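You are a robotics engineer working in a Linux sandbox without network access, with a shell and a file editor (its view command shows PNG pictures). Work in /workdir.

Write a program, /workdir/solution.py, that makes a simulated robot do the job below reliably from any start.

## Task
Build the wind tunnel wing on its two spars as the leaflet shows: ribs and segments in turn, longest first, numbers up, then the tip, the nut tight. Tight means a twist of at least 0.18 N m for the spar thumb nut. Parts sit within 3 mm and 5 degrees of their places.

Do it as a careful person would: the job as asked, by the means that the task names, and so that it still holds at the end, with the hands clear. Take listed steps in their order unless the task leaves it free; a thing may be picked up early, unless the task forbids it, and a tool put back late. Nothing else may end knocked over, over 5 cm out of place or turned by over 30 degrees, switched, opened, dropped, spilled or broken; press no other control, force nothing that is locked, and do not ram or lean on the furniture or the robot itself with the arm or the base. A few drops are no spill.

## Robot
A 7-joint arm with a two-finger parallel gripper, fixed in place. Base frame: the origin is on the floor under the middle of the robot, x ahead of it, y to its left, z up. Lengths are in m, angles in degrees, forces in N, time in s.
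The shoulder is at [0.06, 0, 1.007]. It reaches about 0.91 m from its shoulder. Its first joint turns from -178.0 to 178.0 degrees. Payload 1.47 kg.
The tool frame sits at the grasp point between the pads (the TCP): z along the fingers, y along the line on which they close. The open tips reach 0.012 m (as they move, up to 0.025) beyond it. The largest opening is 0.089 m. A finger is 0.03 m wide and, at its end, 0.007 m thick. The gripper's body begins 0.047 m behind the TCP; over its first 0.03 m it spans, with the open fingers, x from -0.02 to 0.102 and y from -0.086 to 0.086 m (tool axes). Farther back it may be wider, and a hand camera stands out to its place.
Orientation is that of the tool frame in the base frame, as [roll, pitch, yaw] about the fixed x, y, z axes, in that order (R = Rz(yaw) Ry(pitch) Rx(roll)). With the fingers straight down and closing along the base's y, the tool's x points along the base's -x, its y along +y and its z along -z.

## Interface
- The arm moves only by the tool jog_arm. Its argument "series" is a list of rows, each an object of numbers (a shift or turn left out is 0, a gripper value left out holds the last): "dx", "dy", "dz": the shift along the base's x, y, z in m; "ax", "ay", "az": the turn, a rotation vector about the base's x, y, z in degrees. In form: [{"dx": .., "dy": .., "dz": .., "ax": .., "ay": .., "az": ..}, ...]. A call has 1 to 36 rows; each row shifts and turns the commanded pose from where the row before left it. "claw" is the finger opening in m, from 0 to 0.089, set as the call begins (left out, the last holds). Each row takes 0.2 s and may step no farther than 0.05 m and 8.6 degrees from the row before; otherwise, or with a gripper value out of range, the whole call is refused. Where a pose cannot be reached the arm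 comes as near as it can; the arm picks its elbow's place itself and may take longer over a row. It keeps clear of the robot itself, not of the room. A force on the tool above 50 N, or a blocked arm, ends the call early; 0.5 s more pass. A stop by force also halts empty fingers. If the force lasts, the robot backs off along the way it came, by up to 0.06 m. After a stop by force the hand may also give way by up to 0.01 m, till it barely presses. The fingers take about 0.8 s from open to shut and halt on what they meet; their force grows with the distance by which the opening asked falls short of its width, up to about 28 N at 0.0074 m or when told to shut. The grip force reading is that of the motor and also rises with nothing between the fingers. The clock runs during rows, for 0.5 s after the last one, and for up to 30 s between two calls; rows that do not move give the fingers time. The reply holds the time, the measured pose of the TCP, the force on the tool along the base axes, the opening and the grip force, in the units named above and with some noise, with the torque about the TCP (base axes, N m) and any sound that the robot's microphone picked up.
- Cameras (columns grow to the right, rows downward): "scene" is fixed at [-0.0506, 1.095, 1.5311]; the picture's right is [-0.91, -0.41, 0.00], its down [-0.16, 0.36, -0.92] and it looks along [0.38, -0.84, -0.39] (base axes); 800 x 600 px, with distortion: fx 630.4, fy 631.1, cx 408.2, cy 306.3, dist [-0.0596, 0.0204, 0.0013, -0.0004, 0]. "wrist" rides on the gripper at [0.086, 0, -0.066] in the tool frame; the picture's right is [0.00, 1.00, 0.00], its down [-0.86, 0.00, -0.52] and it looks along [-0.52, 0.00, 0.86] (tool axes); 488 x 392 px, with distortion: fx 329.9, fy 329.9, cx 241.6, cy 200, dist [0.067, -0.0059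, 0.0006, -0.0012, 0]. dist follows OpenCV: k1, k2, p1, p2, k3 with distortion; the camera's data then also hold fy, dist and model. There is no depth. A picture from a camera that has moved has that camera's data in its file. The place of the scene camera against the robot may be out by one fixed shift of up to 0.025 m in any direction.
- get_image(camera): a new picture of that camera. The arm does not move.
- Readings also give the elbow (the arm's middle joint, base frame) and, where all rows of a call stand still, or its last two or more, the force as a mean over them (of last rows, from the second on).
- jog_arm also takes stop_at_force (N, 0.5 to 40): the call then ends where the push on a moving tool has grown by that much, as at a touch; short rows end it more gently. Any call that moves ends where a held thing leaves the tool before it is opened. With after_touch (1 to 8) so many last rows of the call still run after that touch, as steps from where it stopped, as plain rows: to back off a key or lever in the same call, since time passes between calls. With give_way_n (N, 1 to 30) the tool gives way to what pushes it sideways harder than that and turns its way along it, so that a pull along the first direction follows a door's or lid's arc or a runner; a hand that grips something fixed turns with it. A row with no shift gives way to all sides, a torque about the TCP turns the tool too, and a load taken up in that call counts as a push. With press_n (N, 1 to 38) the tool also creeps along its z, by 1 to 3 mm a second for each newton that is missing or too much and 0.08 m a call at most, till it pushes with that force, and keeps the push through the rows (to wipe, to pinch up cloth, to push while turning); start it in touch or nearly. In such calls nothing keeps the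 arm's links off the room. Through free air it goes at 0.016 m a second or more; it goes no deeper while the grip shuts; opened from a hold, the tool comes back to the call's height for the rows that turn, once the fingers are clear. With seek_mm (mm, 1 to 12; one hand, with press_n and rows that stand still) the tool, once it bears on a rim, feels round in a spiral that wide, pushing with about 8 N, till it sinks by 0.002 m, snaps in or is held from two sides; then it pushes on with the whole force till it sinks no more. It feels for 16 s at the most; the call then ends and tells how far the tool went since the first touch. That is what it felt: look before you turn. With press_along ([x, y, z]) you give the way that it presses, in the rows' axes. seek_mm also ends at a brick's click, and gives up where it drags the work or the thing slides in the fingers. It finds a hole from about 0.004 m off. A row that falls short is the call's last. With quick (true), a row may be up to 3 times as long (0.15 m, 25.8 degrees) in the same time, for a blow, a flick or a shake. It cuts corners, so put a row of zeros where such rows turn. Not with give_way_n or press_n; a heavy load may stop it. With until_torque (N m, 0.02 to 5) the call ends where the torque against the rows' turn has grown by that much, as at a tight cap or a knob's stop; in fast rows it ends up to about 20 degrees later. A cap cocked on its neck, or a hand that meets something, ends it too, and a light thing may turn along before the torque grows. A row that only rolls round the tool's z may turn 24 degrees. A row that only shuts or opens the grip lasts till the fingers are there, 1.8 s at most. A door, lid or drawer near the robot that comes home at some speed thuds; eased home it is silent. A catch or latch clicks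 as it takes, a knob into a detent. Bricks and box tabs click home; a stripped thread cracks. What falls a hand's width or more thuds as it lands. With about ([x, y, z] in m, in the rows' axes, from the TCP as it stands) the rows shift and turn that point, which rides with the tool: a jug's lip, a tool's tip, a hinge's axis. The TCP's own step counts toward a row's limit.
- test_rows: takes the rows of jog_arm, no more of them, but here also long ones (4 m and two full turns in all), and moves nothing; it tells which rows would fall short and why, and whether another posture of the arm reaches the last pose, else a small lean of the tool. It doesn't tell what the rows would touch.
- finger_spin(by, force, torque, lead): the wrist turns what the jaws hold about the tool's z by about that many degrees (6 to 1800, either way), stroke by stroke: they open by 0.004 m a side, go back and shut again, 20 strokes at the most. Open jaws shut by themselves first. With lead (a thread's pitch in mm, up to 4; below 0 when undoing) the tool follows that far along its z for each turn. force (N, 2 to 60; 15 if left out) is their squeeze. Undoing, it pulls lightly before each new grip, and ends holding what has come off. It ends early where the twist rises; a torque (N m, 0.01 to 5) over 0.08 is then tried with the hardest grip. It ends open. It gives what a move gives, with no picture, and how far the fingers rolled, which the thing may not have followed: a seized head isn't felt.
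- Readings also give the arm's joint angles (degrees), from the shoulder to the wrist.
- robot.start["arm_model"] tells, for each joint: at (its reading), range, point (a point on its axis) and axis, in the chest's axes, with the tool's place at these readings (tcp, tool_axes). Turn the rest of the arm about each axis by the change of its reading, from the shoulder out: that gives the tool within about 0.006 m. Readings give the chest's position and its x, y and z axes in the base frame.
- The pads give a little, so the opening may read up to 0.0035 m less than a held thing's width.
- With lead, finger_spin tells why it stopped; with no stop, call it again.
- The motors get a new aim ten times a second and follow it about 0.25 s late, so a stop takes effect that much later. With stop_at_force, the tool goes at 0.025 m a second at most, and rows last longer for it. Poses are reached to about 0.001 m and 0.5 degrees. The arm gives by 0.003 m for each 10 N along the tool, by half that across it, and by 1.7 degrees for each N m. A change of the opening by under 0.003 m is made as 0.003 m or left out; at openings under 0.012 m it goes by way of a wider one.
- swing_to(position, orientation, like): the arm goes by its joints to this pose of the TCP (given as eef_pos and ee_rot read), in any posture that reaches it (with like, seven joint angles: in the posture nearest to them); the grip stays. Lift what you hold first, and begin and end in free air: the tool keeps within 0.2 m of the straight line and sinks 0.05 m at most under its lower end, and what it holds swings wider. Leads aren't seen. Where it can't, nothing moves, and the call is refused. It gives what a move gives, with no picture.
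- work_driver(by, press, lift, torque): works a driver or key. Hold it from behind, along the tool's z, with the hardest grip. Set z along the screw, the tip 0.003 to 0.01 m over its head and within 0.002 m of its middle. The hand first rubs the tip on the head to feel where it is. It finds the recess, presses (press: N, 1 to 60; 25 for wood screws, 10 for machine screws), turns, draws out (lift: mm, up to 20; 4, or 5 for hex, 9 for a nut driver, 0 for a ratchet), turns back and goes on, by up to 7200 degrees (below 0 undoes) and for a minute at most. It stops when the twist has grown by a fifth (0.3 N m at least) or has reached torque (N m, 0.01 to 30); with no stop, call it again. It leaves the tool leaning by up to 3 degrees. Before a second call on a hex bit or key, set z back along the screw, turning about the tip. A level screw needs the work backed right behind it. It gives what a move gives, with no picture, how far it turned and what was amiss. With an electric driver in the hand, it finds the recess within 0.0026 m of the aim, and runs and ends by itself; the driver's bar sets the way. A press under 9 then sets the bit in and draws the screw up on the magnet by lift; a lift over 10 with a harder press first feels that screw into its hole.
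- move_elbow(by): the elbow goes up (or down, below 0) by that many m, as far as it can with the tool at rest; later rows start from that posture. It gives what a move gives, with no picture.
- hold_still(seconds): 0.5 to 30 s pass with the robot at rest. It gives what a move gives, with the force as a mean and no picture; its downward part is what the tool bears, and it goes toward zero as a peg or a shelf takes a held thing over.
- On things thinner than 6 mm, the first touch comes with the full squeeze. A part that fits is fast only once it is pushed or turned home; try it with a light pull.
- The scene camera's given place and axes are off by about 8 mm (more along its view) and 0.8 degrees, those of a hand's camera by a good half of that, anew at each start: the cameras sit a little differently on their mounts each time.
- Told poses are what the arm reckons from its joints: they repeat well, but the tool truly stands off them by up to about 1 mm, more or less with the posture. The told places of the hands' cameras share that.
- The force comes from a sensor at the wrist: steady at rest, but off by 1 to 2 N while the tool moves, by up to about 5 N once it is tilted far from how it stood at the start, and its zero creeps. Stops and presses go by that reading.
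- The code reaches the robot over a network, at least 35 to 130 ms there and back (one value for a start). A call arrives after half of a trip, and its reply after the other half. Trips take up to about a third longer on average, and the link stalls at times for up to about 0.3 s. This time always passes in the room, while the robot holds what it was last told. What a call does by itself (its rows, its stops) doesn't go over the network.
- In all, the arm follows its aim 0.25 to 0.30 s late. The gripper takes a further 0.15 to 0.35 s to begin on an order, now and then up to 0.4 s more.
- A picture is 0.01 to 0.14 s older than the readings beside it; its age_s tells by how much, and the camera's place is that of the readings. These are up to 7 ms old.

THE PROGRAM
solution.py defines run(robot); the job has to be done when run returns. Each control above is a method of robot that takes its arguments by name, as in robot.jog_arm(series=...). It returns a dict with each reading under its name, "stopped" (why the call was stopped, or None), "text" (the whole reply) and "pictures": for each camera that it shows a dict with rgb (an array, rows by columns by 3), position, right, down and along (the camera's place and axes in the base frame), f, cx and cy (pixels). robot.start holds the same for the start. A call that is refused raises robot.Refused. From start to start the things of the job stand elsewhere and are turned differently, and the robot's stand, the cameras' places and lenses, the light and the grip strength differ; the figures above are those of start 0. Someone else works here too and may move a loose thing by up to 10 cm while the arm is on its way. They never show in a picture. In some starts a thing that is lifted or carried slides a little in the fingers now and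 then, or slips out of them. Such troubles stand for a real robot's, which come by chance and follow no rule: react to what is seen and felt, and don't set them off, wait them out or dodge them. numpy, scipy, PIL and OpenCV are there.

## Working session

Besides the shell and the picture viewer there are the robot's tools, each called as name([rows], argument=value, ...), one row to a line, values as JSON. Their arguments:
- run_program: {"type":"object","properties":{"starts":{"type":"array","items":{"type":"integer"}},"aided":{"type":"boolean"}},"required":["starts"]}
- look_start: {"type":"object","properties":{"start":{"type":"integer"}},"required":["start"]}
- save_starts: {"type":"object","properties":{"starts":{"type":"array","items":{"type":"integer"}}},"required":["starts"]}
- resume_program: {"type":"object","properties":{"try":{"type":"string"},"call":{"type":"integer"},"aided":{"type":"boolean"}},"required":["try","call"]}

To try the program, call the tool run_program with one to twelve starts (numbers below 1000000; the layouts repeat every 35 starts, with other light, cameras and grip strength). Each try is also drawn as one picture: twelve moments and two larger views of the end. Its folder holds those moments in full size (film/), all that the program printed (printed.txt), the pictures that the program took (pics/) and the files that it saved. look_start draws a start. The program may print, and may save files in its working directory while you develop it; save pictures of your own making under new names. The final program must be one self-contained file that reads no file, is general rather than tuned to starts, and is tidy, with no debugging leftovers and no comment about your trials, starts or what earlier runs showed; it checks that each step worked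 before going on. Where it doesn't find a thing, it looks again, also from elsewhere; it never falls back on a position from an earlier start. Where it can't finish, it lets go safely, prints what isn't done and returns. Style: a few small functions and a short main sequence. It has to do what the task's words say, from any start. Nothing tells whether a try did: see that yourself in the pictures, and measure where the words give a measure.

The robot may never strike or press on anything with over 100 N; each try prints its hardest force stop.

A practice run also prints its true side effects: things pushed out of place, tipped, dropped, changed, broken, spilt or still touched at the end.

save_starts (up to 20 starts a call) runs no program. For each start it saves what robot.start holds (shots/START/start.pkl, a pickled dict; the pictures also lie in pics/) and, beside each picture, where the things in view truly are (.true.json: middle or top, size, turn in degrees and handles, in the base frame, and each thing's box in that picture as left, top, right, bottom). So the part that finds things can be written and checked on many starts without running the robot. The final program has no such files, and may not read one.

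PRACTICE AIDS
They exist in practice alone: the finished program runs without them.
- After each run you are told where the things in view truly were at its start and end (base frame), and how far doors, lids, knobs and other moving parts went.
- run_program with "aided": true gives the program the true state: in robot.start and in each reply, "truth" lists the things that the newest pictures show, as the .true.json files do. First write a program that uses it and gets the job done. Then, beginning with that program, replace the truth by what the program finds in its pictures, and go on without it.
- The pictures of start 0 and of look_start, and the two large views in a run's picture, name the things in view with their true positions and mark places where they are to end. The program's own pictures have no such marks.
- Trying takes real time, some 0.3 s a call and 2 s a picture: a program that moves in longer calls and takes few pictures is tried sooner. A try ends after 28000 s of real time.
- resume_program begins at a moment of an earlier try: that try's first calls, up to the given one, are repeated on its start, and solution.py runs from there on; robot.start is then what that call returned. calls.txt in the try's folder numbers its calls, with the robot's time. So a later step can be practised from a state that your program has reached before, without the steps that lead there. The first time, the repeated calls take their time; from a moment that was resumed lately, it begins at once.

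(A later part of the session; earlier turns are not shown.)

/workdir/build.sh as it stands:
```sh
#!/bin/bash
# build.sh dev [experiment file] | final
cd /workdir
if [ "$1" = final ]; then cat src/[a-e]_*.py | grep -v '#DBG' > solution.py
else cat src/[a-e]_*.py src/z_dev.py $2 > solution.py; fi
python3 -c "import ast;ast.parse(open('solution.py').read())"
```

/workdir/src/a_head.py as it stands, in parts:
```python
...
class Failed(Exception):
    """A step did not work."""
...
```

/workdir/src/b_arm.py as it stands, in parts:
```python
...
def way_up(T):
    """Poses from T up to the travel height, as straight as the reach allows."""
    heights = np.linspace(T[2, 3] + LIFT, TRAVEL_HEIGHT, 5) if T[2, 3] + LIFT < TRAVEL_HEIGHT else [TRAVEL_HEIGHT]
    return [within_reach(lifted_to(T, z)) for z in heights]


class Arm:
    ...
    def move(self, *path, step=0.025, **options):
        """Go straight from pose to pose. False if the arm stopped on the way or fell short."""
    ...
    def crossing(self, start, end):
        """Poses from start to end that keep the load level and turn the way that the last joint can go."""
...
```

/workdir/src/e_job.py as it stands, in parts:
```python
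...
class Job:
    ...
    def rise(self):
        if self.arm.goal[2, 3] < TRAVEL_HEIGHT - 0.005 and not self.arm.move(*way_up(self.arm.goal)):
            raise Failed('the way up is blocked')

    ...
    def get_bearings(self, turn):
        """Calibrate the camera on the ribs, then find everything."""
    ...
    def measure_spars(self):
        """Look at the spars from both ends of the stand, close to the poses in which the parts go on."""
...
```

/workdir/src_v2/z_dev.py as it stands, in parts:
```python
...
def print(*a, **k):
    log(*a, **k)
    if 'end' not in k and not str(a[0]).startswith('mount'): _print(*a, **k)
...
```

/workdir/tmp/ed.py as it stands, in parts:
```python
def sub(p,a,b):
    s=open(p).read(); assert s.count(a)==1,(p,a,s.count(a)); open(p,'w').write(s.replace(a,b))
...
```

```bash
cd /workdir && cat src/c_vision.py
```

```text
# ---------------------------------------------------------------- shapes

def airfoil(chord):
    u = (1 - np.cos(np.linspace(0, np.pi, 19))) / 2
    naca = 0.2969 * np.sqrt(u) - 0.126 * u - 0.3516 * u ** 2 + 0.2843 * u ** 3 - 0.1036 * u ** 4
    half = 1.095 * chord * naca + 0.0006 * u
    return np.c_[(np.r_[u, u[::-1]] - 0.28) * chord, np.r_[-half, half[::-1]]]


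def circle(radius, x=0.0):
    angle = np.linspace(0, 2 * np.pi, 17)
    return np.c_[x + radius * np.cos(angle), radius * np.sin(angle)]


def rectangle(x0, x1, half_width):
    return np.array([[x0, -half_width], [x1, -half_width], [x1, half_width], [x0, half_width], [x0, -half_width]])


def outline(part, top=False):
    chord = part.top_chord if top else part.chord
    return circle(chord / 2) if part is NUT else airfoil(chord)


def edges_of(line, z, fractions=(0.17, 0.5, 0.83)):
    """Rows of point and direction along a level line that has the material on its left."""
    a, b = np.c_[line[:-1], np.full(len(line) - 1, z)], np.c_[line[1:], np.full(len(line) - 1, z)]
    return np.concatenate([np.c_[a + (b - a) * f, unit(b - a)] for f in fractions])


@lru_cache(None)
def edge_model(part):
    """The edges of the top face, of the foot and of the holes."""
    holes = [circle(0.0032)] if part is NUT else [circle(0.0035), circle(0.003, SPAR_GAP)]
    return (edges_of(outline(part, top=True), part.height), edges_of(outline(part), 0),
            np.concatenate([edges_of(hole[::-1], part.height, [0]) for hole in holes]))


def silhouette(part, T, view):
    """The edges between a face that the camera sees and one that it does not. A rib's dark walls hide its foot."""
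    top, foot, _ = edge_model(part)
    eye = apply(inv(T), view.camera[:3, 3])
    wall = np.sum(unit(np.cross(foot[:, 3:], (top - foot)[:, :3])) * unit(eye - foot[:, :3]), 1) > 0.02
    return top if part.colour == 'wood' else np.r_[top[wall != (eye[2] > part.height)], foot[wall != (eye[2] < 0)]]


def spar_edges(T, view):
    """Both flanks of both spars, as far as the view shows them; T stands at the front spar's shoulder."""
    eye = apply(inv(T), view.camera[:3, 3])
    edges = []
    for (x, radius), side in product([(0, 0.003), (SPAR_GAP, 0.0025)], (1, -1)):
        flank = [x, 0, 0] + side * radius * unit(np.cross(eye - [x, 0, 0], [0, 0, 1]))
        edges += [np.r_[flank - [0, 0, depth], 0, 0, side] for depth in np.linspace(0.008, 0.17, 50)]
    edges = np.array(edges)
    return edges[view.unhidden(view.project(T, edges[:, :3]))]


# ---------------------------------------------------------------- pictures

class View:
    """A picture of the wrist camera; mount is how the camera truly sits against its told place."""

    def __init__(self, picture, mount=np.eye(4)):
        self.image = picture['rgb'].astype(np.float32) / 255
        self.camera = camera_pose(picture) @ mount
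        self.focal = np.array([picture['f'], picture['fy']])
        self.centre = np.array([picture['cx'], picture['cy']])
        self.distortion = picture['dist'][:4]

    def project(self, T, points):
        local = apply(inv(self.camera) @ T, points)
        x, y = np.clip(local[:, :2] / np.maximum(local[:, 2:], 1e-3), -2, 2).T
        k1, k2, p1, p2 = self.distortion
        r = x * x + y * y
        gain = 1 + k1 * r + k2 * r * r
        return np.c_[x * gain + 2 * p1 * x * y + p2 * (r + 2 * x * x),
                     y * gain + p1 * (r + 2 * y * y) + 2 * p2 * x * y] * self.focal + self.centre

    def inside(self, pixels):
        return np.all((pixels > 4) & (pixels < np.array(self.image.shape[1::-1]) - 5), 1)

    def unhidden(self, pixels):
        """Inside the picture and not behind the open fingers."""
        right, down = ((pixels - self.centre) / self.focal).T
        return self.inside(pixels) & ((down < 0.17) | (abs(right) < 0.33))

    @cached_property
    def masks(self):
        """Where the picture shows each colour, once it is white-balanced on the table top."""
        image = cv2.GaussianBlur(self.image, (0, 0), 0.8)
        hue, saturation, _ = cv2.split(cv2.cvtColor(image, cv2.COLOR_RGB2HSV))
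        green = (hue > 85) & (hue < 190) & (saturation > 0.12)
        gain = TABLE_COLOUR / np.median(image[green], 0) if green.sum() > 2000 else np.ones(3)
        image = np.float32(np.minimum(image * gain / gain.min(), 1))
        hue, saturation, value = cv2.split(cv2.cvtColor(image, cv2.COLOR_RGB2HSV))
        table = np.percentile(value[green], 70) if green.sum() > 2000 else 0.6
        return {'green': green,
                'wood': (hue > 28) & (hue < 70) & (saturation > 0.12) & (saturation < 0.58) & (value > 0.85 * table),
                'orange': (hue > 11) & (hue < 50) & (saturation > 0.48),
                'red': ((hue < 11) | (hue > 335)) & (saturation > 0.15) & (value > 0.2),
                'white': (saturation < 0.13) & (value > 1.02 * table),
                'black': (value < 0.4 * table) | (~green & (saturation < 0.3) & (value < 0.75 * table))}

    def find_edges(self, pixels, normals, span):
        """Offset and strength of the best edge within span pixels along each normal."""
        steps = np.arange(-span - 2, span + 2.01, 0.25)
        grid = (pixels[:, None] + steps[:, None] * normals[:, None]).astype(np.float32)
        profile = cv2.remap(self.image, grid[..., 0], grid[..., 1], cv2.INTER_CUBIC)
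        slope = 4 * norm(gaussian_filter1d(profile, 2.4, axis=1, order=1), axis=2)
        peaks = (slope[:, 8:-8] >= slope[:, 7:-9]) & (slope[:, 8:-8] >= slope[:, 9:-7])
        score = peaks * (np.sqrt(slope) * np.exp(-0.5 * (steps / span) ** 2))[:, 8:-8]
        row, best = np.arange(len(pixels)), score.argmax(1) + 8
        a, b, c = slope[row, best - 1], slope[row, best], slope[row, best + 1]
        offset = steps[best] + 0.125 * np.clip((a - c) / (a - 2 * b + c - 1e-9), -1, 1)
        return offset, np.clip(b / 0.06, 0, 1) * peaks.any(1) * self.inside(pixels)


def fit(scene, spreads, spans):
    """Lay model edges on those in the pictures. scene(x) lists (view, pose, edges); x starts at 0, give or take spreads.

    Returns x and the share of the model that lies on an edge. One more unknown takes up the glow around bright things.
    """
    prior = np.diag(1 / np.square(np.r_[spreads, 0.3]))
    x = np.zeros(len(prior))

    def misses(x):
        return x[-1] + np.concatenate([np.sum((view.project(T, points) - targets) * normals, 1)
                                       for (view, T, _), (points, targets, normals) in zip(scene(x[:-1]), found)])

    for span in spans:
        found, strength, inside = [], [], 0
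        for view, T, edges in scene(x[:-1]):
            pixels = view.project(T, edges[:, :3])
            normals = unit(view.project(T, edges[:, :3] + 1e-4 * edges[:, 3:]) - pixels) @ [[0, -1], [1, 0]]
            offset, weight = view.find_edges(pixels, normals, span)
            found.append((edges[:, :3], pixels + offset[:, None] * normals, normals))
            strength, inside = np.r_[strength, weight], inside + view.inside(pixels).sum()
        miss = misses(x)
        J = np.transpose([(misses(x + 0.01 * e) - miss) / 0.01 for e in np.eye(len(x))])
        for _ in range(4):
            weight = strength / (1 + (miss / max(0.4, span / 4)) ** 2)
            x = x - np.linalg.solve(J.T @ (J * weight[:, None]) + prior, J.T @ (weight * miss) + prior @ x)
            miss = misses(x)
    return x[:-1], np.sum(strength * np.exp(-(miss / 0.7) ** 2)) / max(inside, len(miss) / 2)


def fit_shape(T, sights, spreads, spans):
    x, share = fit(lambda x: [(view, T @ nudge(x), edges) for view, edges in sights], spreads, spans)
    return T @ nudge(x), share


def fit_part(part, T, views, spreads=FLAT, reach=12):
    """The part's pose near T, first by its silhouette and then with its holes too."""
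    spans = (reach, reach * 2 // 3, reach // 2, reach // 3)
    spreads = (*spreads[:5], 1e-3) if part is NUT else spreads
    T, _ = fit_shape(T, [(view, silhouette(part, T, view)) for view in views], spreads, spans)
    return fit_shape(T, [(view, np.r_[silhouette(part, T, view), edge_model(part)[2]]) for view in views], spreads, (3, 2, 2))


def fit_lying(part, T, views, reach=12):
    """The pose of a part that lies near T: flat on the table or on the rails, unless it fits clearly better askew."""
    level = min((TABLE, RAILS), key=lambda z: abs(z - T[2, 3]))
    flat, share = fit_part(part, pose((*T[:2, 3], level), heading(T[:, 0])), views, FLAT, reach)
    if share < 0.75:
        askew, better = fit_part(part, fit_part(part, T, views, ASKEW, reach)[0], views, ASKEW, 6)
        if better > max(share + 0.1, 0.7):
            return askew, better
    return flat, share


def fit_held(part, T, view):
    """The pose of a part in the hand, which may have slid or swung between the pads."""
    spreads, fits = (5, 1, 3, 2, 5, 2), []
    for dx, pitch in sorted(product((0, -8, 8), (0, 8, -8, 16, -16, 24, -24, 32)), key=norm):
        fits.append(fit_part(part, T @ nudge([dx, 0, 0, 0, pitch, 0]), [view], spreads, 18))
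        if fits[-1][1] > 0.8:
            break
    return max(fits, key=lambda found: found[1])


def colour_share(part, T, view, colour):
    """How much of the part's top face has this colour."""
    line = 0.7 * outline(part, top=True)
    pixels = view.project(T, np.c_[line, np.full(len(line), part.height)])
    return view.masks[colour][tuple(np.int32(pixels[view.inside(pixels)].T[::-1]))].mean()


def showing(part, T, views):
    """The views that show all of the part, the nearest first."""
    whole = [view for view in views if view.unhidden(view.project(T, edge_model(part)[0][:, :3])).all()]
    return sorted(whole, key=lambda view: norm((view.camera - T)[:3, 3]))


CELL = 0.003
GRID = np.stack(np.meshgrid(np.arange(0.2, 1.0, CELL), np.arange(-0.8, 0.7, CELL), [0.0]), -1)[:, :, 0]


def colour_map(views, colour, z):
    """For each cell of the grid at height z, the share of the views that show that colour there."""
    hits = seen = 0
    for view in views:
        pixels = view.project(pose((0, 0, z)), GRID.reshape(-1, 3)).astype(np.float32)
        visible = view.unhidden(pixels).reshape(GRID.shape[:2])
        hits += visible * cv2.remap(np.float32(view.masks[colour]), pixels.reshape(*visible.shape, 2), None, cv2.INTER_LINEAR)
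        seen += visible
    return cv2.GaussianBlur(np.float32(hits / np.maximum(seen, 1)), (0, 0), 1.2)


def matches(colours, shape, z, yaws):
    """Poses, the best first, where the shape is filled with the colour and its surroundings are not."""
    radius = int(norm(shape, axis=1).max() / CELL) + 6
    scores = []
    for yaw in yaws:
        filled = np.zeros((2 * radius + 1,) * 2, np.uint8)
        cv2.fillPoly(filled, [np.int32(16 * (shape @ pose(yaw=yaw)[:2, :2].T / CELL + radius))], 1, shift=4)
        around = cv2.dilate(filled, np.ones((7, 7))) - filled
        scores.append(cv2.filter2D(colours, -1, filled / filled.sum() - around / around.sum()))
    score, turn = np.max(scores, 0), np.argmax(scores, 0)
    while score.max() > 0.2:
        cell = np.unravel_index(score.argmax(), score.shape)
        yield pose(GRID[cell] + [0, 0, z], yaws[turn[cell]])
        score[norm(GRID - GRID[cell], axis=2) < 0.03] = 0


def find_parts(parts, views, heights, area=1, jointly=4):
    """Where these parts lie, as far as the views show them. Each spot goes to the part that fits it best."""
    fits, fitter = [], fit_lying if jointly > 1 else fit_part
    for z, colour in product(heights, {part.colour for part in parts}):
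        kin = [part for part in parts if part.colour == colour]
        colours = colour_map(views, colour, z + kin[0].height / 2) * area
        for part in kin:
            for T in islice(matches(colours, outline(part), z, range(0, 360, 360 if part is NUT else 5)), 4):
                if showing(part, T, views):
                    fits.append((part, *fitter(part, T, showing(part, T, views)[:jointly], reach=9)))
    places = {}
    for part, T, share in sorted(fits, key=lambda found: -found[2]):
        if share > 0.5 and part not in places and all(norm((T - other)[:2, 3]) > 0.025 for other in places.values()):
            places[part] = T
            print(part.name, round(share,2), [float(round(f[2],2)) for f in sorted(fits,key=lambda f:-f[2]) if f[1] is not T and norm((f[1]-T)[:2,3])<0.025][:1], end='; ') #DBG
    return places


def calibrate(things, spreads):
    """The camera's offset that makes all views agree, and the poses that follow. things: (pose, [(view, edges)])."""
    def places(x):
        return [T @ nudge([dx, dy, 0, 0, 0, turn]) for (T, _), (dx, dy, turn) in zip(things, x[6:].reshape(-1, 3))]

    def scene(x):
        back = inv(nudge(x[:6]))
        return [(view, view.camera @ back @ inv(view.camera) @ T, edges)
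                for T, (_, sights) in zip(places(x), things) for view, edges in sights]

    x, share = fit(scene, list(spreads) + [10] * 3 * len(things), (12, 8, 5, 3, 2, 2))
    print('mount',x[:6].round(2),share.round(2)) #DBG
    return nudge(x[:6]), places(x), share


def find_spars(views):
    """The spars stand on a white strip that lies across the robot's front, the round nose to the left."""
    strip = rectangle(-0.053, 0.118, 0.024)
    fits = []
    for T in islice(matches(colour_map(views, 'white', SEAT), strip, SEAT, range(-120, -59, 2)), 4):
        edges = edges_of(strip, 0, np.linspace(0.1, 0.9, 12))
        seeing = [view for view in views if view.unhidden(view.project(T, edges[:, :3])).mean() > 0.8]
        if seeing:
            T, _ = fit_shape(T, [(view, edges) for view in seeing], FLAT, (8, 5, 3, 2))
            T = lifted_to(T, SHOULDER)
            fits.append(fit_shape(T, [(view, spar_edges(T, view)) for view in seeing], FLAT, (8, 5, 3, 2, 2)))
    T, share = max(fits, key=lambda found: found[1], default=(None, 0))
    return T if share > 0.6 else None


def table_corners(views):
    """The lowest and the highest x and y of the green table top."""
    return np.percentile(GRID[colour_map(views, 'green', TABLE) > 0.7][:, :2], [0.5, 99.5], axis=0)


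def find_leaflet(views):
    """Points on the face of the leaflet, which leans back from its foot, and the cells of the grid that it leaves free."""
    foot = next(matches(colour_map(views, 'white', TABLE), rectangle(0, 0.1, 0.21), TABLE, range(-20, 21, 2)), pose((2, 0, 0)))
    face = [(0.25 * z - 0.01, y, z) for y, z in product(np.linspace(-0.24, 0.24, 33), np.linspace(0, 0.28, 20))]
    cells = apply(inv(foot), GRID)
    return apply(foot, face), (cells[..., 0] < 0.005) | (abs(cells[..., 1]) > 0.23)
```

```bash
cd /workdir && cat src/d_plan.py src/z_dev.py
```

```text
# ---------------------------------------------------------------- grips

def width(part):
    return part.chord if part is NUT else 0.22 * part.chord


def seat_of(part):
    """The height of the part's foot in the finished wing."""
    return SEAT + sum(below.height for below in PARTS[:(PARTS + [NUT]).index(part)])


def grip(part, T, yaw, tilt, lean, aft=0):
    """The tool's pose in the frame of a part that lies at T, with the finger tips as low as they can go."""
    G = hand_pose((0, 0, 0), yaw, tilt, lean)
    half = width(part) / 2
    length = np.sqrt(0.055 ** 2 - (half - 0.009) ** 2) - 0.030
    tips = apply(G, list(product((-0.015, 0.015), (-half - 0.007, half + 0.007), [length])))
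    middle, lowest = (0 if part is NUT else 0.006 + aft / 1000), min(0.0015, part.height / 8)
    if part.colour == 'wood' and abs(T[2, 3] - RAILS) < 0.001 and not aft:    # the tips dip in between the rails
        middle, lowest = 0.22 * part.chord - 0.008, -0.008
    z = lowest - tips[:, 2].min()
    return shifted(G, middle - tips[:, 0].mean(), (z - part.height / 2) * G[1, 2] / G[2, 2], z)


def grips(part, T):
    """All grips that will lift the part, the most upright and central first."""
    tilt, lean = (12, 6) if part.colour == 'wood' else (30, 21)
    slants = product((0, 180), range(-tilt, tilt + 1, 6), range(-lean, lean + 1, 3), (0, 15, -15, 30))
    return (grip(part, T, *s) for s in sorted(slants, key=lambda s: np.abs(s) @ [1 / 40, 1, 3, 0.8]))


def nut_frame(spars, G, z, angle):
    """The nut on the front spar, turned so that the camera of the hand that holds it points angle off the outward line."""
    return pose((*spars[:2, 3], z), bearing(spars) + angle - heading(G[:, 0]))


def nut_grips(T, spars):
    """Grips on the nut at T that are tilted enough for the arm to reach through a whole stroke on the spar."""
    slanted = [grip(NUT, T, 180, -tilt, 0) for tilt in range(0, 37, 3)]
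    return [pose(yaw=bearing(T) - heading(T[:, 0]) + yaw) @ G for G in slanted for yaw in (0, 45, -45, 90, -90, 135, -135)
            if all(reach_left(nut_frame(spars, G, HOVER if angle > 0 else SPAR_TOP, angle) @ G) > REACH_MARGIN
                   for angle in (STROKE, -STROKE))]


def hand_boxes(opening):
    """Boxes in the tool frame that hold the hand, each as its lowest and highest corner."""
    side = opening / 2
    return np.array([[[x0, -y, z0], [x1, y, z1]] for x0, x1, y, z0, z1 in (
        (-0.017, 0.017, side + 0.009, 0.000, 0.025),            # finger tips
        (-0.019, 0.019, side + 0.020, -0.020, 0.000),           # fingers
        (-0.018, 0.018, side + 0.038, -0.045, -0.020),          # links
        (-0.015, 0.015, 0.061 + 0.64 * side, -0.080, -0.035),   # knuckles
        (-0.028, 0.028, 0.057, -0.100, -0.045),                 # body
        (-0.060, 0.042, 0.054, -0.190, -0.076),                 # upper body
        (0.000, 0.106, 0.022, -0.135, -0.054),                  # camera
        (-0.060, 0.060, 0.060, -0.320, -0.190))])               # wrist


def has_room(path, boxes, obstacles):
    """Whether all poses of the path are within reach and keep the boxes off the obstacle points."""
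    for T in path:
        local = apply(inv(T), obstacles)[:, None]
        if reach_left(T) < REACH_MARGIN or np.all((local > boxes[:, 0]) & (local < boxes[:, 1]), 2).any():
            return False
    return True


import pickle, traceback
np.set_printoptions(precision=4, suppress=True, linewidth=200)
_LOG = open('log.txt', 'w'); _N = [0]; _print = print
def log(*a, **k):
    _print(*[round(float(x), 2) if isinstance(x, (float, np.floating)) else x for x in a], file=_LOG, flush=True, **k)
def print(*a, **k):
    log(*a, **k)
    if 'end' not in k and not str(a[0]).startswith('mount'): _print(*a, **k)
def checkpoint(job):
    log('CHECKPOINT', _N[0])
    d = {k: v for k, v in job.__dict__.items() if k != 'arm'}; d['cameras'] = job.arm.cameras
    d['todo'] = [p.name for p in d['todo']]
    for k in ('places',): d[k] = {p.name: T for p, T in d[k].items()}
    pickle.dump((d, job.arm.goal, job.arm.robot.start['arm_model']), open(f'ck{_N[0]}.pkl', 'wb'))
def restore(robot, path):
    d, goal, model = pickle.load(open(path, 'rb')); by = {p.name: p for p in PARTS + [NUT]}
    robot.start = dict(robot.start, arm_model=model); _N[0] = int(path.split('ck')[-1][:-4])
    job = Job(robot); job.__dict__.update(d); job.arm.goal = goal; job.arm.cameras = d.get('cameras', [])
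    job.todo = [by[n] for n in d['todo']]
    for k in ('places',): setattr(job, k, {by[n]: T for n, T in d[k].items()})
    return job
class Spy:
    def __init__(s, r): s.r = r; s.start = r.start; s.Refused = r.Refused; s.last = None
    def __getattr__(s, name):
        def call(**k):
            r = getattr(s.r, name)(**k); _N[0] += 1
            if name == 'get_image':
                log(f'  {_N[0]} picture'); pickle.dump((r['pictures'][k['camera']], {a: r[a] for a in ('eef_pos', 'ee_rot', 'opening')} if 'eef_pos' in r else s.last), open(f'p{_N[0]}.pkl', 'wb'))
            else:
                s.last = {a: b for a, b in r.items() if a not in ('pictures', 'text')}
                extra = {a: r[a] for a in r if a not in s.start and a not in ('stopped', 'text', 'pictures', 'truth') and not a.startswith(('joints allow', 'mean', 'force, mean'))}
                log(f'  {_N[0]} {name[:4]}', len(k.get('series', [])), 't', r['t'], np.round(r['eef_pos'], 4).tolist(), 'F', r['contact_force'], 'T', r['wrist_torque'], 'op', round(r['opening'] * 1000, 1), r['grasp_force'], 'q', np.round(r['joint angles']).astype(int).tolist(), r['stopped'] or '', extra or '')
            return r
        return call
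_run = run
def run(robot):
    try:
        (globals().get('experiment') or _run)(Spy(robot))
    except Exception:
        print(traceback.format_exc()[-900:])
```

```bash
cd /workdir && cat src/e_job.py
```

```text
# ---------------------------------------------------------------- the job

def survey_poses(turn=0):
    """An arc over the table and back, looking from either side; each turn takes other standpoints."""
    arcs = [(b, -1) for b in (44, 21, -2, -25, -46)] + [(b, 1) for b in (-54, -33, -11, 11, 33)]
    radius, offset = (0.46, 0.40, 0.52)[turn % 3], (0, -8, 8, 4)[turn % 4]
    return [hand_pose(SHOULDER_JOINT + apply(pose(yaw=b + offset), (radius, 0, 0.093)), b + offset + 90 * side, -15, -10 * side)
            for b, side in arcs]


class Job:
    def __init__(self, robot):
        self.arm = Arm(robot)
        self.mount = np.eye(4)
        self.spars = self.table = self.area = None
        self.leaflet = self.rack = np.zeros((0, 3))
        self.todo = PARTS + [NUT]
        self.places = {}       # where the loose parts lie
        self.misses = 0        # how often the next part has been sought in vain
        self.last_pick = None  # where the part in the hand lay, and the tool's pose there

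    def look(self):
        return View(self.arm.picture(), self.mount)

    def rise(self):
        if self.arm.goal[2, 3] < TRAVEL_HEIGHT - 0.005 and not self.arm.move(*way_up(self.arm.goal)):
            raise Failed('the way up is blocked')

    def swing(self, T):
        self.rise()
        if abs(bearing(T) - bearing(self.arm.goal)) > 70:
            self.arm.swing(survey_poses()[2])
        if not self.arm.swing(T):
            raise Failed('the arm does not get there')

    def survey(self, turn):
        pictures = []
        for T in survey_poses(turn):
            self.swing(T)
            pictures.append(self.arm.picture())
        return pictures

    def get_bearings(self, turn):
        """Calibrate the camera on the ribs, then find everything."""
        pictures = self.survey(turn)
        for _ in range(2):
            views = [View(picture, self.mount) for picture in pictures]
            ribs = find_parts(PARTS[:-1:2], views, [RAILS], jointly=1)
            if len(ribs) < 3:
                raise Failed('the ribs are not to be seen')
            things = [(T, [(view, edge_model(rib)[0]) for view in showing(rib, T, views)]) for rib, T in ribs.items()]
            self.mount = self.mount @ calibrate(things, (4, 4, 4, 0.6, 0.6, 0.6))[0]
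        views = [View(picture, self.mount) for picture in pictures]
        (self.leaflet, self.area), self.table = find_leaflet(views), table_corners(views)
        self.rack = np.concatenate([apply(T, edges_of(rectangle(-0.06, 0.06, 0.03) + [0.22 * rib.chord, 0], 0)[:, :3])
                                    for rib, T in ribs.items()])
        self.spars = find_spars(views)
        if self.spars is None:
            raise Failed('the spars are not to be seen')
        self.area &= norm((GRID - self.spars[:3, 3])[..., :2], axis=2) > 0.025
        self.places = find_parts(self.todo, views, [TABLE, RAILS], self.area)

    def measure_spars(self):
        """Look at the spars from both ends of the stand, close to the poses in which the parts go on."""
        views = []
        for yaw, x in (0, -0.055), (180, 0.085):
            poses = [within_reach(self.spars @ pose((x, y, 0.065), roll=5) @ hand_pose((0, 0, 0), yaw, 6))
                     for y in (-0.09, -0.03, 0.03)]
            self.swing(within_reach(lifted_to(poses[0], TRAVEL_HEIGHT)))
            for T in poses:
                self.arm.move(T)
                views.append(self.look())
        things = [(self.spars, [(view, spar_edges(self.spars, view)) for view in views])]
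        offset, (self.spars,), share = calibrate(things, (0.5, 0.5, 0.5, 0.1, 0.1, 0.1))
        log('spars', self.spars[:3, 3], heading(self.spars[:, 0]), share) #DBG
        if share < 0.6:
            raise Failed('the spars are not where they seemed to be')
        self.mount = self.mount @ offset

    def obstacles(self, but):
        spars = [(x + dx, dy, -depth) for x, dx, dy, depth in
                 product((0, SPAR_GAP), (-0.008, 0.008), (-0.008, 0.008), np.arange(-0.022, 0.19, 0.01))]
        plate = edges_of(rectangle(-0.063, 0.128, 0.063), 0.742 - SHOULDER, np.linspace(0, 1, 20))[:, :3]
        places = {**self.places, **{part: lifted_to(self.spars, seat_of(part)) for part in PARTS if part not in self.todo}}
        parts = [apply(T, edge_model(part)[0][:, :3]) for part, T in places.items() if part is not but]
        return np.concatenate([apply(self.spars, np.r_[spars, plate]), self.leaflet, *parts])

    def locate(self, part):
        if part not in self.places:
            self.arm.claw(OPEN)
            views = [View(picture, self.mount) for picture in self.survey(self.misses)]
            self.places = find_parts(self.todo, views, [TABLE, RAILS], self.area)
        self.misses = 0 if part in self.places else self.misses + 1
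        if self.misses:
            raise Failed('it is not to be seen')
        return self.places.pop(part)

    def lift(self, tool):
        """Poses from a grip up to the carrying height, away from the table's edge."""
        inwards = np.clip(tool[:2, 3], self.table[0] + 0.06, self.table[1] - 0.06) - tool[:2, 3]
        return [shifted(tool, z=0.028), shifted(tool, *inwards, LIFT)]

    def choose_grip(self, part, T):
        boxes, obstacles = hand_boxes(width(part) + 0.010), self.obstacles(part)
        for G in nut_grips(T, self.spars) if part is NUT else grips(part, T):
            path = [T @ G, shifted(T @ G, z=LIFT), *self.lift(T @ G), *way_up(T @ G)]
            if abs(wrist_roll(T @ G)) < 160 and has_room(path, boxes, obstacles):
                return G
        raise Failed('no grip reaches it')

    def recognise(self, part, T):
        """The part's pose from close by, provided that no part of a similar size fits the picture better."""
        view = self.look()
        T, share = fit_lying(part, T, [view])
        rivals = [fit_part(other, T @ pose((0.22 * (part.chord - other.chord), 0, 0)), [view])[1] for other in self.todo
                  if other is not part and other.colour == part.colour and abs(other.chord - part.chord) < 0.01]
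        log('seen', part.name, T[:3, 3], heading(T[:, 0]), share, np.round(rivals, 2)); T[2, 2] < 0.99999 and log('askew', turn_between(pose(yaw=heading(T[:, 0])), T).round(1)) #DBG
        if share < max(rivals + [0.55]):
            raise Failed('it is no longer where it was')
        return T

    def holds(self, part):
        return abs(self.arm.reply['opening'] - width(part)) < 0.006 and self.arm.reply['grasp_force'] > 5

    def pick(self, part):
        """Come down on the part, looking twice on the way, then grip and lift it. Returns the grip."""
        arm, T = self.arm, self.locate(part)
        G = self.choose_grip(part, T)
        log('GRIP', part.name, turn_between(hand_pose((0, 0, 0), heading(-G[:, 0])), G).round(), round(wrist_roll(T @ G))) #DBG
        path = way_up(T @ G)
        self.swing(path[-1])
        arm.move(*path[::-1], claw=width(part) + 0.010)
        for height in (0.03, 0):
            T = self.recognise(part, T)
            if not arm.move(T @ shifted(G, z=height), step=0.025 if height else 0.004, stop_at_force=4):
                arm.move(shifted(arm.pose, z=0.001))
        if (arm.pose - T @ G)[2, 3] > max(0.011, part.height - 0.006):
            raise Failed('something is in the way of the fingers')
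        self.last_pick = T, arm.goal
        arm.claw(0)
        if not (self.holds(part) and arm.move(*self.lift(arm.goal)) and self.holds(part)):
            raise Failed('the grip did not hold')
        return G

    def put_back(self, part):
        """Lay a part that is still in the hand down where it came from, and lift the hand clear."""
        arm = self.arm
        if self.holds(part):
            T, tool = self.last_pick
            path = way_up(tool)
            self.rise()
            if arm.move(*arm.crossing(arm.goal, path[-1]), *path[::-1]):
                arm.move(tool, step=0.004, stop_at_force=4)
                self.places[part] = T
        arm.claw(width(part) + 0.012)
        self.rise()

    def bare_spot(self, part, G, goal, boxes):
        """A pose like goal beside the stand, over as bare a piece of the table as there is."""
        obstacles = self.obstacles(part)
        things = KDTree(np.r_[obstacles, self.rack][:, :2])
        spots = [shifted(goal, *radius * pose(yaw=180 + angle)[:2, 0])
                 for radius, angle in product((0.15, 0.19), (0, 15, -15, 30, -30, 45, -45, 60, -60))]
        spots.sort(key=lambda T: -min(0.04, things.query(apply(T, edge_model(part)[0][:, :3])[:, :2])[0].min()))
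        return next((T for T in spots if has_room([lifted_to(T, z) @ G for z in np.linspace(0.81, HOVER, 5)], boxes, obstacles)),
                    shifted(goal, x=-0.15))

    def bring(self, part, G, goal):
        """Carry the part to the stand, low over the table if the way is free, and raise it there. Returns the true grip."""
        arm = self.arm
        load = apply(inv(G), np.concatenate(edge_model(part))[:, :3])
        boxes = np.r_[hand_boxes(width(part)), [[load.min(0) - 0.012, load.max(0) + 0.012]]]
        top = lifted_to(self.bare_spot(part, G, goal, boxes), HOVER) @ G
        path = arm.crossing(arm.goal, lifted_to(top, arm.goal[2, 3]))
        if not has_room(path, boxes, self.obstacles(part)):
            path = way_up(arm.goal)
            path += arm.crossing(path[-1], lifted_to(top, TRAVEL_HEIGHT))
            log('high road') #DBG
        if not arm.move(*path, top):
            raise Failed('it did not get to the spars')
        view = self.look()
        tool = view.camera @ inv(np.mean(arm.cameras, 0) @ self.mount)
        T, share = fit_held(part, tool @ inv(G), view)
        D = G @ inv(tool) @ T; log('held', part.name, (D[:3, 3] * 1000).round(1), turn_between(np.eye(4), D).round(1), share) #DBG
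        if share < 0.5 or not self.holds(part):
            raise Failed('it is not in the hand as it should be')
        return inv(T) @ tool

    def on_spars(self, part, G, z):
        """The tool's pose with the held part's foot at height z on the spars, leaning only if the reach demands it."""
        if part is NUT:
            return within_reach(nut_frame(self.spars, G, z, STROKE) @ G)
        pivot = np.clip(SPAR_TOP - z, 0, part.height) / 2
        poses = [lifted_to(self.spars, z + pivot) @ pose(roll=roll) @ shifted(G, z=-pivot) for roll in np.arange(0, 12, 0.25)]
        return next((T for T in poses if reach_left(T) > REACH_MARGIN), poses[-1])

    def feel(self, radius):
        """Press lightly on what blocks the part, spiral round and wag its tail, so that it drops over the spar."""
        start, axis = shifted(self.arm.goal, z=-0.0015), pose(self.spars[:3, 3])
        self.arm.move(*[axis @ pose(radius * s * np.array([np.cos(19 * s), np.sin(19 * s), 0]), 1200 * radius * np.sin(4 * np.pi * s))
                        @ inv(axis) @ start for s in np.linspace(0, 1, 33)], start)

    def slip_on(self, part, G, heights):
        """Put the held part over the spars, height by height, feeling for the way. Returns the grip as felt."""
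        arm = self.arm
        hover = self.on_spars(part, G, HOVER)
        if not (arm.move(lifted_to(arm.goal, hover[2, 3]), hover) and arm.move(self.on_spars(part, G, SPAR_TOP + 0.003), step=0.006)):
            raise Failed('it did not get over the spars')
        zero, _ = arm.rest()
        for z in heights:
            for radius in (0.0015, 0.002, 0.003, 0.004, None):
                arm.move(self.on_spars(part, G, z), step=0.0015, stop_at_force=3)
                push = (arm.rest()[0] - zero) * [1, 1, 0]
                log('hole', round(1000 * (arm.pose @ inv(G))[2, 3], 1), push[:2].round(1), ((arm.pose - arm.goal)[:2, 3] * 1000).round(1)) #DBG
                if norm(push) > 0.8:    # yield to the spars
                    aside = min(norm(push) / 3000 + 0.0002, 0.0015) * unit(push)
                    G = shifted(G, *aside @ (arm.pose @ inv(G))[:3, :3])
                    arm.move(shifted(arm.goal, *aside))
                    log('yield', (aside[:2] * 1000).round(1)) #DBG
                if not self.holds(part) or (arm.pose @ inv(G))[2, 3] < z + 0.004:
                    break
                log('BLOCKED', round(1000 * (arm.pose @ inv(G))[2, 3], 1)) #DBG
                if radius is None:
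                    arm.move(self.on_spars(part, G, SPAR_TOP), hover)
                    raise Failed('it does not go onto the spars')
                self.feel(radius)
            if not self.holds(part):
                break
        return G

    def slide_down(self, part, G, start):
        """Follow the spars down towards the part's seat for as long as the hand's body clears them."""
        lowest, obstacles = seat_of(part) + (0.010 if part.colour == 'wood' else 0.001), self.obstacles(part)
        path = [self.on_spars(part, G, z) for z in np.arange(start, lowest, -0.004)]
        self.arm.move(*takewhile(lambda T: has_room([T], hand_boxes(0)[4:], obstacles), path), stop_at_force=6)

    def thread(self, part):
        """Put the part over both spars, lower it as far as the hand can go, and let it slide to its seat."""
        arm = self.arm
        G = self.bring(part, self.pick(part), self.spars)
        G = self.slip_on(part, G, (SPAR_TOP - 0.009, SHOULDER - 0.007))
        if self.holds(part):
            self.slide_down(part, G, SHOULDER - 0.008)
        release = lifted_to(self.spars, (arm.pose @ inv(G))[2, 3])
        arm.claw(width(part) + 0.012)
        arm.move(self.on_spars(part, G, SHOULDER), self.on_spars(part, G, HOVER))
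        view = self.look()
        T, share = fit_part(part, release, [view], (0.5, 0.5, 8, 0.3, 4, 1))
        log('release', round(1000 * release[2, 3]), round(1000 * T[2, 3]), share) #DBG
        if share > 0.55 and T[2, 3] > seat_of(part) + 0.012:
            log('HANGS') #DBG
            G = grip(part, self.spars, 0 if G[0, 0] < 0 else 180, 0, 0) @ pose((0, 0, -part.height))
            arm.move(self.on_spars(part, G, HOVER), claw=0.013)
            self.slide_down(part, G, SPAR_TOP)
            arm.move(self.on_spars(part, G, SHOULDER), self.on_spars(part, G, HOVER), claw=OPEN)
            view = self.look()
        if not self.seated(part, view):
            raise Failed('it is not on the wing')

    def seated(self, part, view):
        """Whether the top of the wing has the part's colour and, for the parts near enough to tell, its height."""
        seat = lifted_to(self.spars, seat_of(part))
        T, share = fit_part(part, seat, [view], (0.5, 0.5, 5, 0.3, 0.3, 1))
        below = (PARTS + [NUT])[(PARTS + [NUT]).index(part) - 1].colour if part is not PARTS[0] else 'white'
        log('seated', part.name, round((T - seat)[2, 3] * 1000, 1), share, colour_share(part, seat, view, part.colour), colour_share(part, seat, view, below)) #DBG
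        if part in (PARTS[-1], NUT):
            return share > 0.45 and abs(T - seat)[2, 3] < 0.003
        return colour_share(part, seat, view, part.colour) > colour_share(part, seat, view, below)

    def stroke(self, G, z):
        """Grip the nut anew and turn it, step by step from where it begins to bind. True once it bears the twist."""
        arm = self.arm
        arc = [nut_frame(self.spars, G, max(z - THREAD_PITCH * (STROKE - angle) / 360, seat_of(NUT)), angle) @ G
               for angle in range(STROKE, -STROKE - 1, -5)]
        arm.claw(0.037)
        arm.move(arc[len(arc) // 2], arc[0])
        _, zero = arm.rest()
        arm.claw(0)
        if not self.holds(NUT):
            raise Failed('it is not on the spar')
        if arm.move(*arc, until_torque=TIGHT / 2) and arm.rest()[1] - zero < TIGHT / 2:
            log('stroke', 0, arm.reply['wrist_torque'][2] - zero, round(norm(arm.reply['contact_force']), 1)) #DBG
            return False
        for T in [T for T in arc if turn_between(arm.pose, T)[2] < 0] or arc[-1:]:
            arm.move(T)
            twist = arm.rest()[1] - zero
            log('stroke', 0, twist, 'step') #DBG
            if twist > TIGHT:
                return True
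        return False

    def screw_on(self):
        """Set the nut on the front spar and turn it down until it is tight."""
        arm, G = self.arm, self.pick(NUT)
        felt = self.slip_on(NUT, self.bring(NUT, G, nut_frame(self.spars, G, HOVER, STROKE)), [SPAR_TOP - 0.008])
        z = (arm.pose @ inv(felt))[2, 3]
        log('thread at', round(z * 1000, 1)) #DBG
        checkpoint(self) #DBG
        tight = any(self.stroke(G, z - n * THREAD_PITCH * STROKE / 180) for n in range(60))
        arm.claw(0.05)
        log() #DBG
        if not (tight and self.seated(NUT, self.look())):
            raise Failed('it is not down tight on the tip')

    def fit_on(self, part):
        for _ in range(ATTEMPTS):
            try:
                self.screw_on() if part is NUT else self.thread(part)
                self.todo.remove(part)
                checkpoint(self) #DBG
                return
            except Failed as trouble:
                print(f'{part.name}: {trouble}')
                self.put_back(part)
        raise Failed(f'{part.name} could not be put on')


def run(robot):
    job = Job(robot)
    try:
        job.get_bearings(0)
        job.measure_spars()
        checkpoint(job) #DBG
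        for part in PARTS + [NUT]:
            job.fit_on(part)
        job.rise()
    except Failed as trouble:
        print(f'Stopped: {trouble}. Not done: {", ".join(part.name for part in job.todo)}.')
```

View /workdir/start0/pics/000_scene.png

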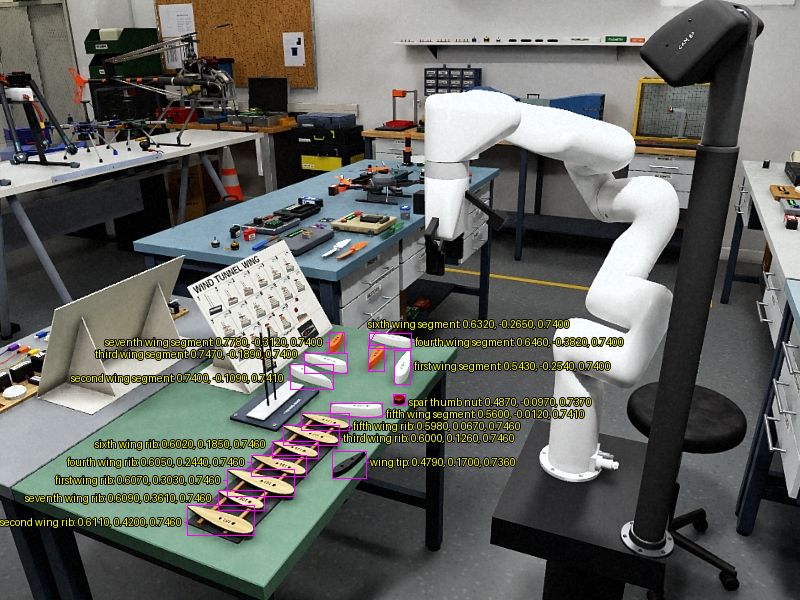

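```bash
cd /workdir && ls runs | tail -15; ls runs/028_start29 runs/027_start164 | head -150 | tr '\n' ' '; cat tmp/lib.py tmp/top.py tmp/ed.py ev.sh lg.sh
```

```text
023_start16
023_start29
023_start31
024_start105
024_start134
024_start136
025_start0
026_start29
027_start141
027_start154
027_start162
027_start164
027_start169
027_start170
028_start29
runs/027_start164: calls.txt ck1005.pkl ck129.pkl ck157.pkl ck185.pkl ck216.pkl ck244.pkl ck276.pkl ck351.pkl ck472.pkl ck500.pkl ck52.pkl ck531.pkl ck562.pkl ck597.pkl ck673.pkl ck706.pkl ck733.pkl ck757.pkl film film.png log.txt p10.pkl p1005.pkl p105.pkl p108.pkl p116.pkl p129.pkl p13.pkl p134.pkl p137.pkl p144.pkl p157.pkl p16.pkl p162.pkl p165.pkl p172.pkl p185.pkl p19.pkl p190.pkl p193.pkl p200.pkl p216.pkl p22.pkl p221.pkl p224.pkl p231.pkl p244.pkl p249.pkl p25.pkl p252.pkl p260.pkl p276.pkl p28.pkl p281.pkl p284.pkl p297.pkl p300.pkl p303.pkl p306.pkl p309.pkl p31.pkl p312.pkl p315.pkl p318.pkl p321.pkl p324.pkl p328.pkl p331.pkl p338.pkl p35.pkl p351.pkl p356.pkl p359.pkl p372.pkl p375.pkl p378.pkl p38.pkl p381.pkl p384.pkl p387.pkl p390.pkl p393.pkl p396.pkl p399.pkl p4.pkl p403.pkl p406.pkl p41.pkl p418.pkl p421.pkl p424.pkl p427.pkl p430.pkl p433.pkl p436.pkl p439.pkl p442.pkl p445.pkl p449.pkl p452.pkl p459.pkl p46.pkl p472.pkl p477.pkl p480.pkl p487.pkl p49.pkl p500.pkl p505.pkl p508.pkl p515.pkl p52.pkl p531.pkl p536.pkl p539.pkl p546.pkl p562.pkl p567.pkl p57.pkl p570.pkl p578.pkl p597.pkl p60.pkl p602.pkl p605.pkl p618.pkl p621.pkl p624.pkl p627.pkl p630.pkl p633.pkl p636.pkl p639.pkl p642.pkl p645.pkl p649.pkl p652.pkl p660.pkl p67.pkl p673.pkl p678.pkl p681.pkl p689.pkl p7.pkl p706.pkl p711.pkl p714.pkl p721.pkl import sys,time,os; sys.path.insert(0,'/workdir');sys.path.insert(0,'/workdir/tmp')
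from tools import *
exec(''.join(l for n in ('a_head','b_arm','c_vision','d_plan') for l in open(f'/workdir/src/{n}.py') if '#DBG' not in l or os.environ.get('DBG')))
BY={p.name:p for p in PARTS+[NUT]}
def pic(run,n): return pickle.load(open(f'/workdir/runs/{run}/p{n}.pkl','rb'))
def ck(run,n=None):
    if n is None: n=min(int(f.split('ck')[-1][:-4]) for f in glob.glob(f'/workdir/runs/{run}/ck*.pkl'))
    return pickle.load(open(f'/workdir/runs/{run}/ck{n}.pkl','rb'))[0]
def toolpose(r):
    T=pose(r['eef_pos']); T[:3,:3]=Rotation.from_euler('xyz',r['ee_rot'],degrees=True).as_matrix(); return T
def events(run,key):
    n=None;out=[]
    for l in open(f'/workdir/runs/{run}/log.txt'):
        if l.endswith('picture\n'): n=int(l.split()[0])
        if l.startswith(key+' '):
            w=l.split(); out.append((n,BY[w[1] if w[1] in BY else w[1]+' '+w[2]]))
    return out
def draw(view,T,edges,s=1,col=(255,0,255),im=None):
    if im is None: im=cv2.resize((view.image*255).astype(np.uint8),None,fx=s,fy=s,interpolation=cv2.INTER_CUBIC)
    for p in view.project(T,edges[:,:3]):
        x,y=np.int32(np.round((p+0.5)*s-0.5))
        if 0<=x<im.shape[1] and 0<=y<im.shape[0]: im[y,x]=col
    return im
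from lib import *
def pics(run): return sorted(int(f.split('/p')[-1][:-4]) for f in glob.glob(f'/workdir/runs/{run}/p[0-9]*.pkl'))
def survey_after(run,n):
    return [View(pic(run,k)[0],ck(run)['mount']) for k in [k for k in pics(run) if k>n][:10]]
if __name__=='__main__':
    run,n=sys.argv[1],int(sys.argv[2]); V=survey_after(run,n)
    save('/workdir/tmp/o.png',montage([(V[int(k)].image*255).astype(np.uint8) for k in sys.argv[3:]],2))
def sub(p,a,b):
    s=open(p).read(); assert s.count(a)==1,(p,a,s.count(a)); open(p,'w').write(s.replace(a,b))
def between(p,a,b,new):
    s=open(p).read(); i=s.index(a); j=s.index(b,i); open(p,'w').write(s[:i]+new+s[j:])
A,B,C,D,E=['/workdir/src/'+n for n in ('a_head.py','b_arm.py','c_vision.py','d_plan.py','e_job.py')]
#!/bin/bash
# ev.sh run [grep pattern] : one line per attempt
python3 - "$@" <<'P'
import sys,re
run=sys.argv[1]; out='';holes=0
for l in open(f'/workdir/runs/{run}/log.txt'):
    l=l.rstrip().replace('np.float64','')
    if l.startswith('stroke'):
        w=l.split(); out+=f' {round(100*float(w[2]))}'+'s'*(w[3]=='step'); continue
    if l.startswith('  ') or not l:
        m=re.search(r'q \[[^\]]*\] (.*\S.*)',l)
        if m and 'changed by as much' not in l:
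            out+=f' !{l.split()[0]}:'+re.sub(r'stopped in row |the |; commanded.*','',m.group(1)).replace("{'heard': 'thud'}",'thud')[:44]
        continue
    if '; ' in l and 'mount' in l: l=l[l.index('mount'):]
    elif re.match(r'\S+( \d+)? [01]\.\d+ \[.*\]; ',l):
        rest=l.split('; ')[-1]; out+=' <survey>'
        if rest.startswith('  '): continue
        l=rest
    l=re.sub(r'\s+',' ',l).replace('[ ','[').replace(' ]',']').replace('. ',' ').replace('.]',']').replace('-0 ','0 ')
    if l.startswith('GRIP'): out+='\n'+l.replace('GRIP ','').replace('segment','seg').replace(' [0 0 0]','').replace(' [0 0 -0]',''); holes=0; continue
    l=re.sub(r'^(seen|held|seated) (rib \d+|segment \d+|tip|nut)',r'\1',l)
    if l.startswith('seen'): l='s'+l.split(']',1)[1].split(' ',2)[2].split(' [')[0]
    if l.startswith('hole'): continue
    l=l.replace('yield ','y')
    out+='|'+l.replace('CHECKPOINT ','ck').replace('BLOCKED ','B').replace('release ','r')
for l in out.split('\n'):
    if len(sys.argv)<3 or re.search(sys.argv[2],l): print(l)
P
#!/bin/bash
grep -v 'picture$' /workdir/runs/$1/log.txt | grep -v ' hold ' | sed "s/np.float64//g; s/; the commanded pose[^{]*//; s/'stopped in row.*//; s/the force on the tool changed by as much as was asked/FORCE/" | cut -c1-${2:-200}
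```

```bash
cd /workdir/tmp && cat > e1.py <<'P'
from ed import *
sub(E,'''    def obstacles(self, but):''','''    def prepare(self):
        for turn in range(4):
            try:
                self.get_bearings(turn)
                return self.measure_spars()
            except Failed as trouble:
                print(f'Looking again: {trouble}.')
        raise Failed('the work cannot be made out')

    def obstacles(self, but):''')
sub(E,'''        job.get_bearings(0)
        job.measure_spars()
''','''        job.prepare()
''')
sub(E,'''            T, tool = self.last_pick
            path = way_up(tool)
            self.rise()
            if arm.move(*arm.crossing(arm.goal, path[-1]), *path[::-1]):
''','''            T, tool = self.last_pick
            out, back = way_up(arm.goal), way_up(tool)[::-1]
            if arm.move(*out) and arm.move(*arm.crossing(out[-1], back[0]), *back):
''')
P
python3 e1.py && cd .. && ./build.sh dev
```

```text
(no output)
```

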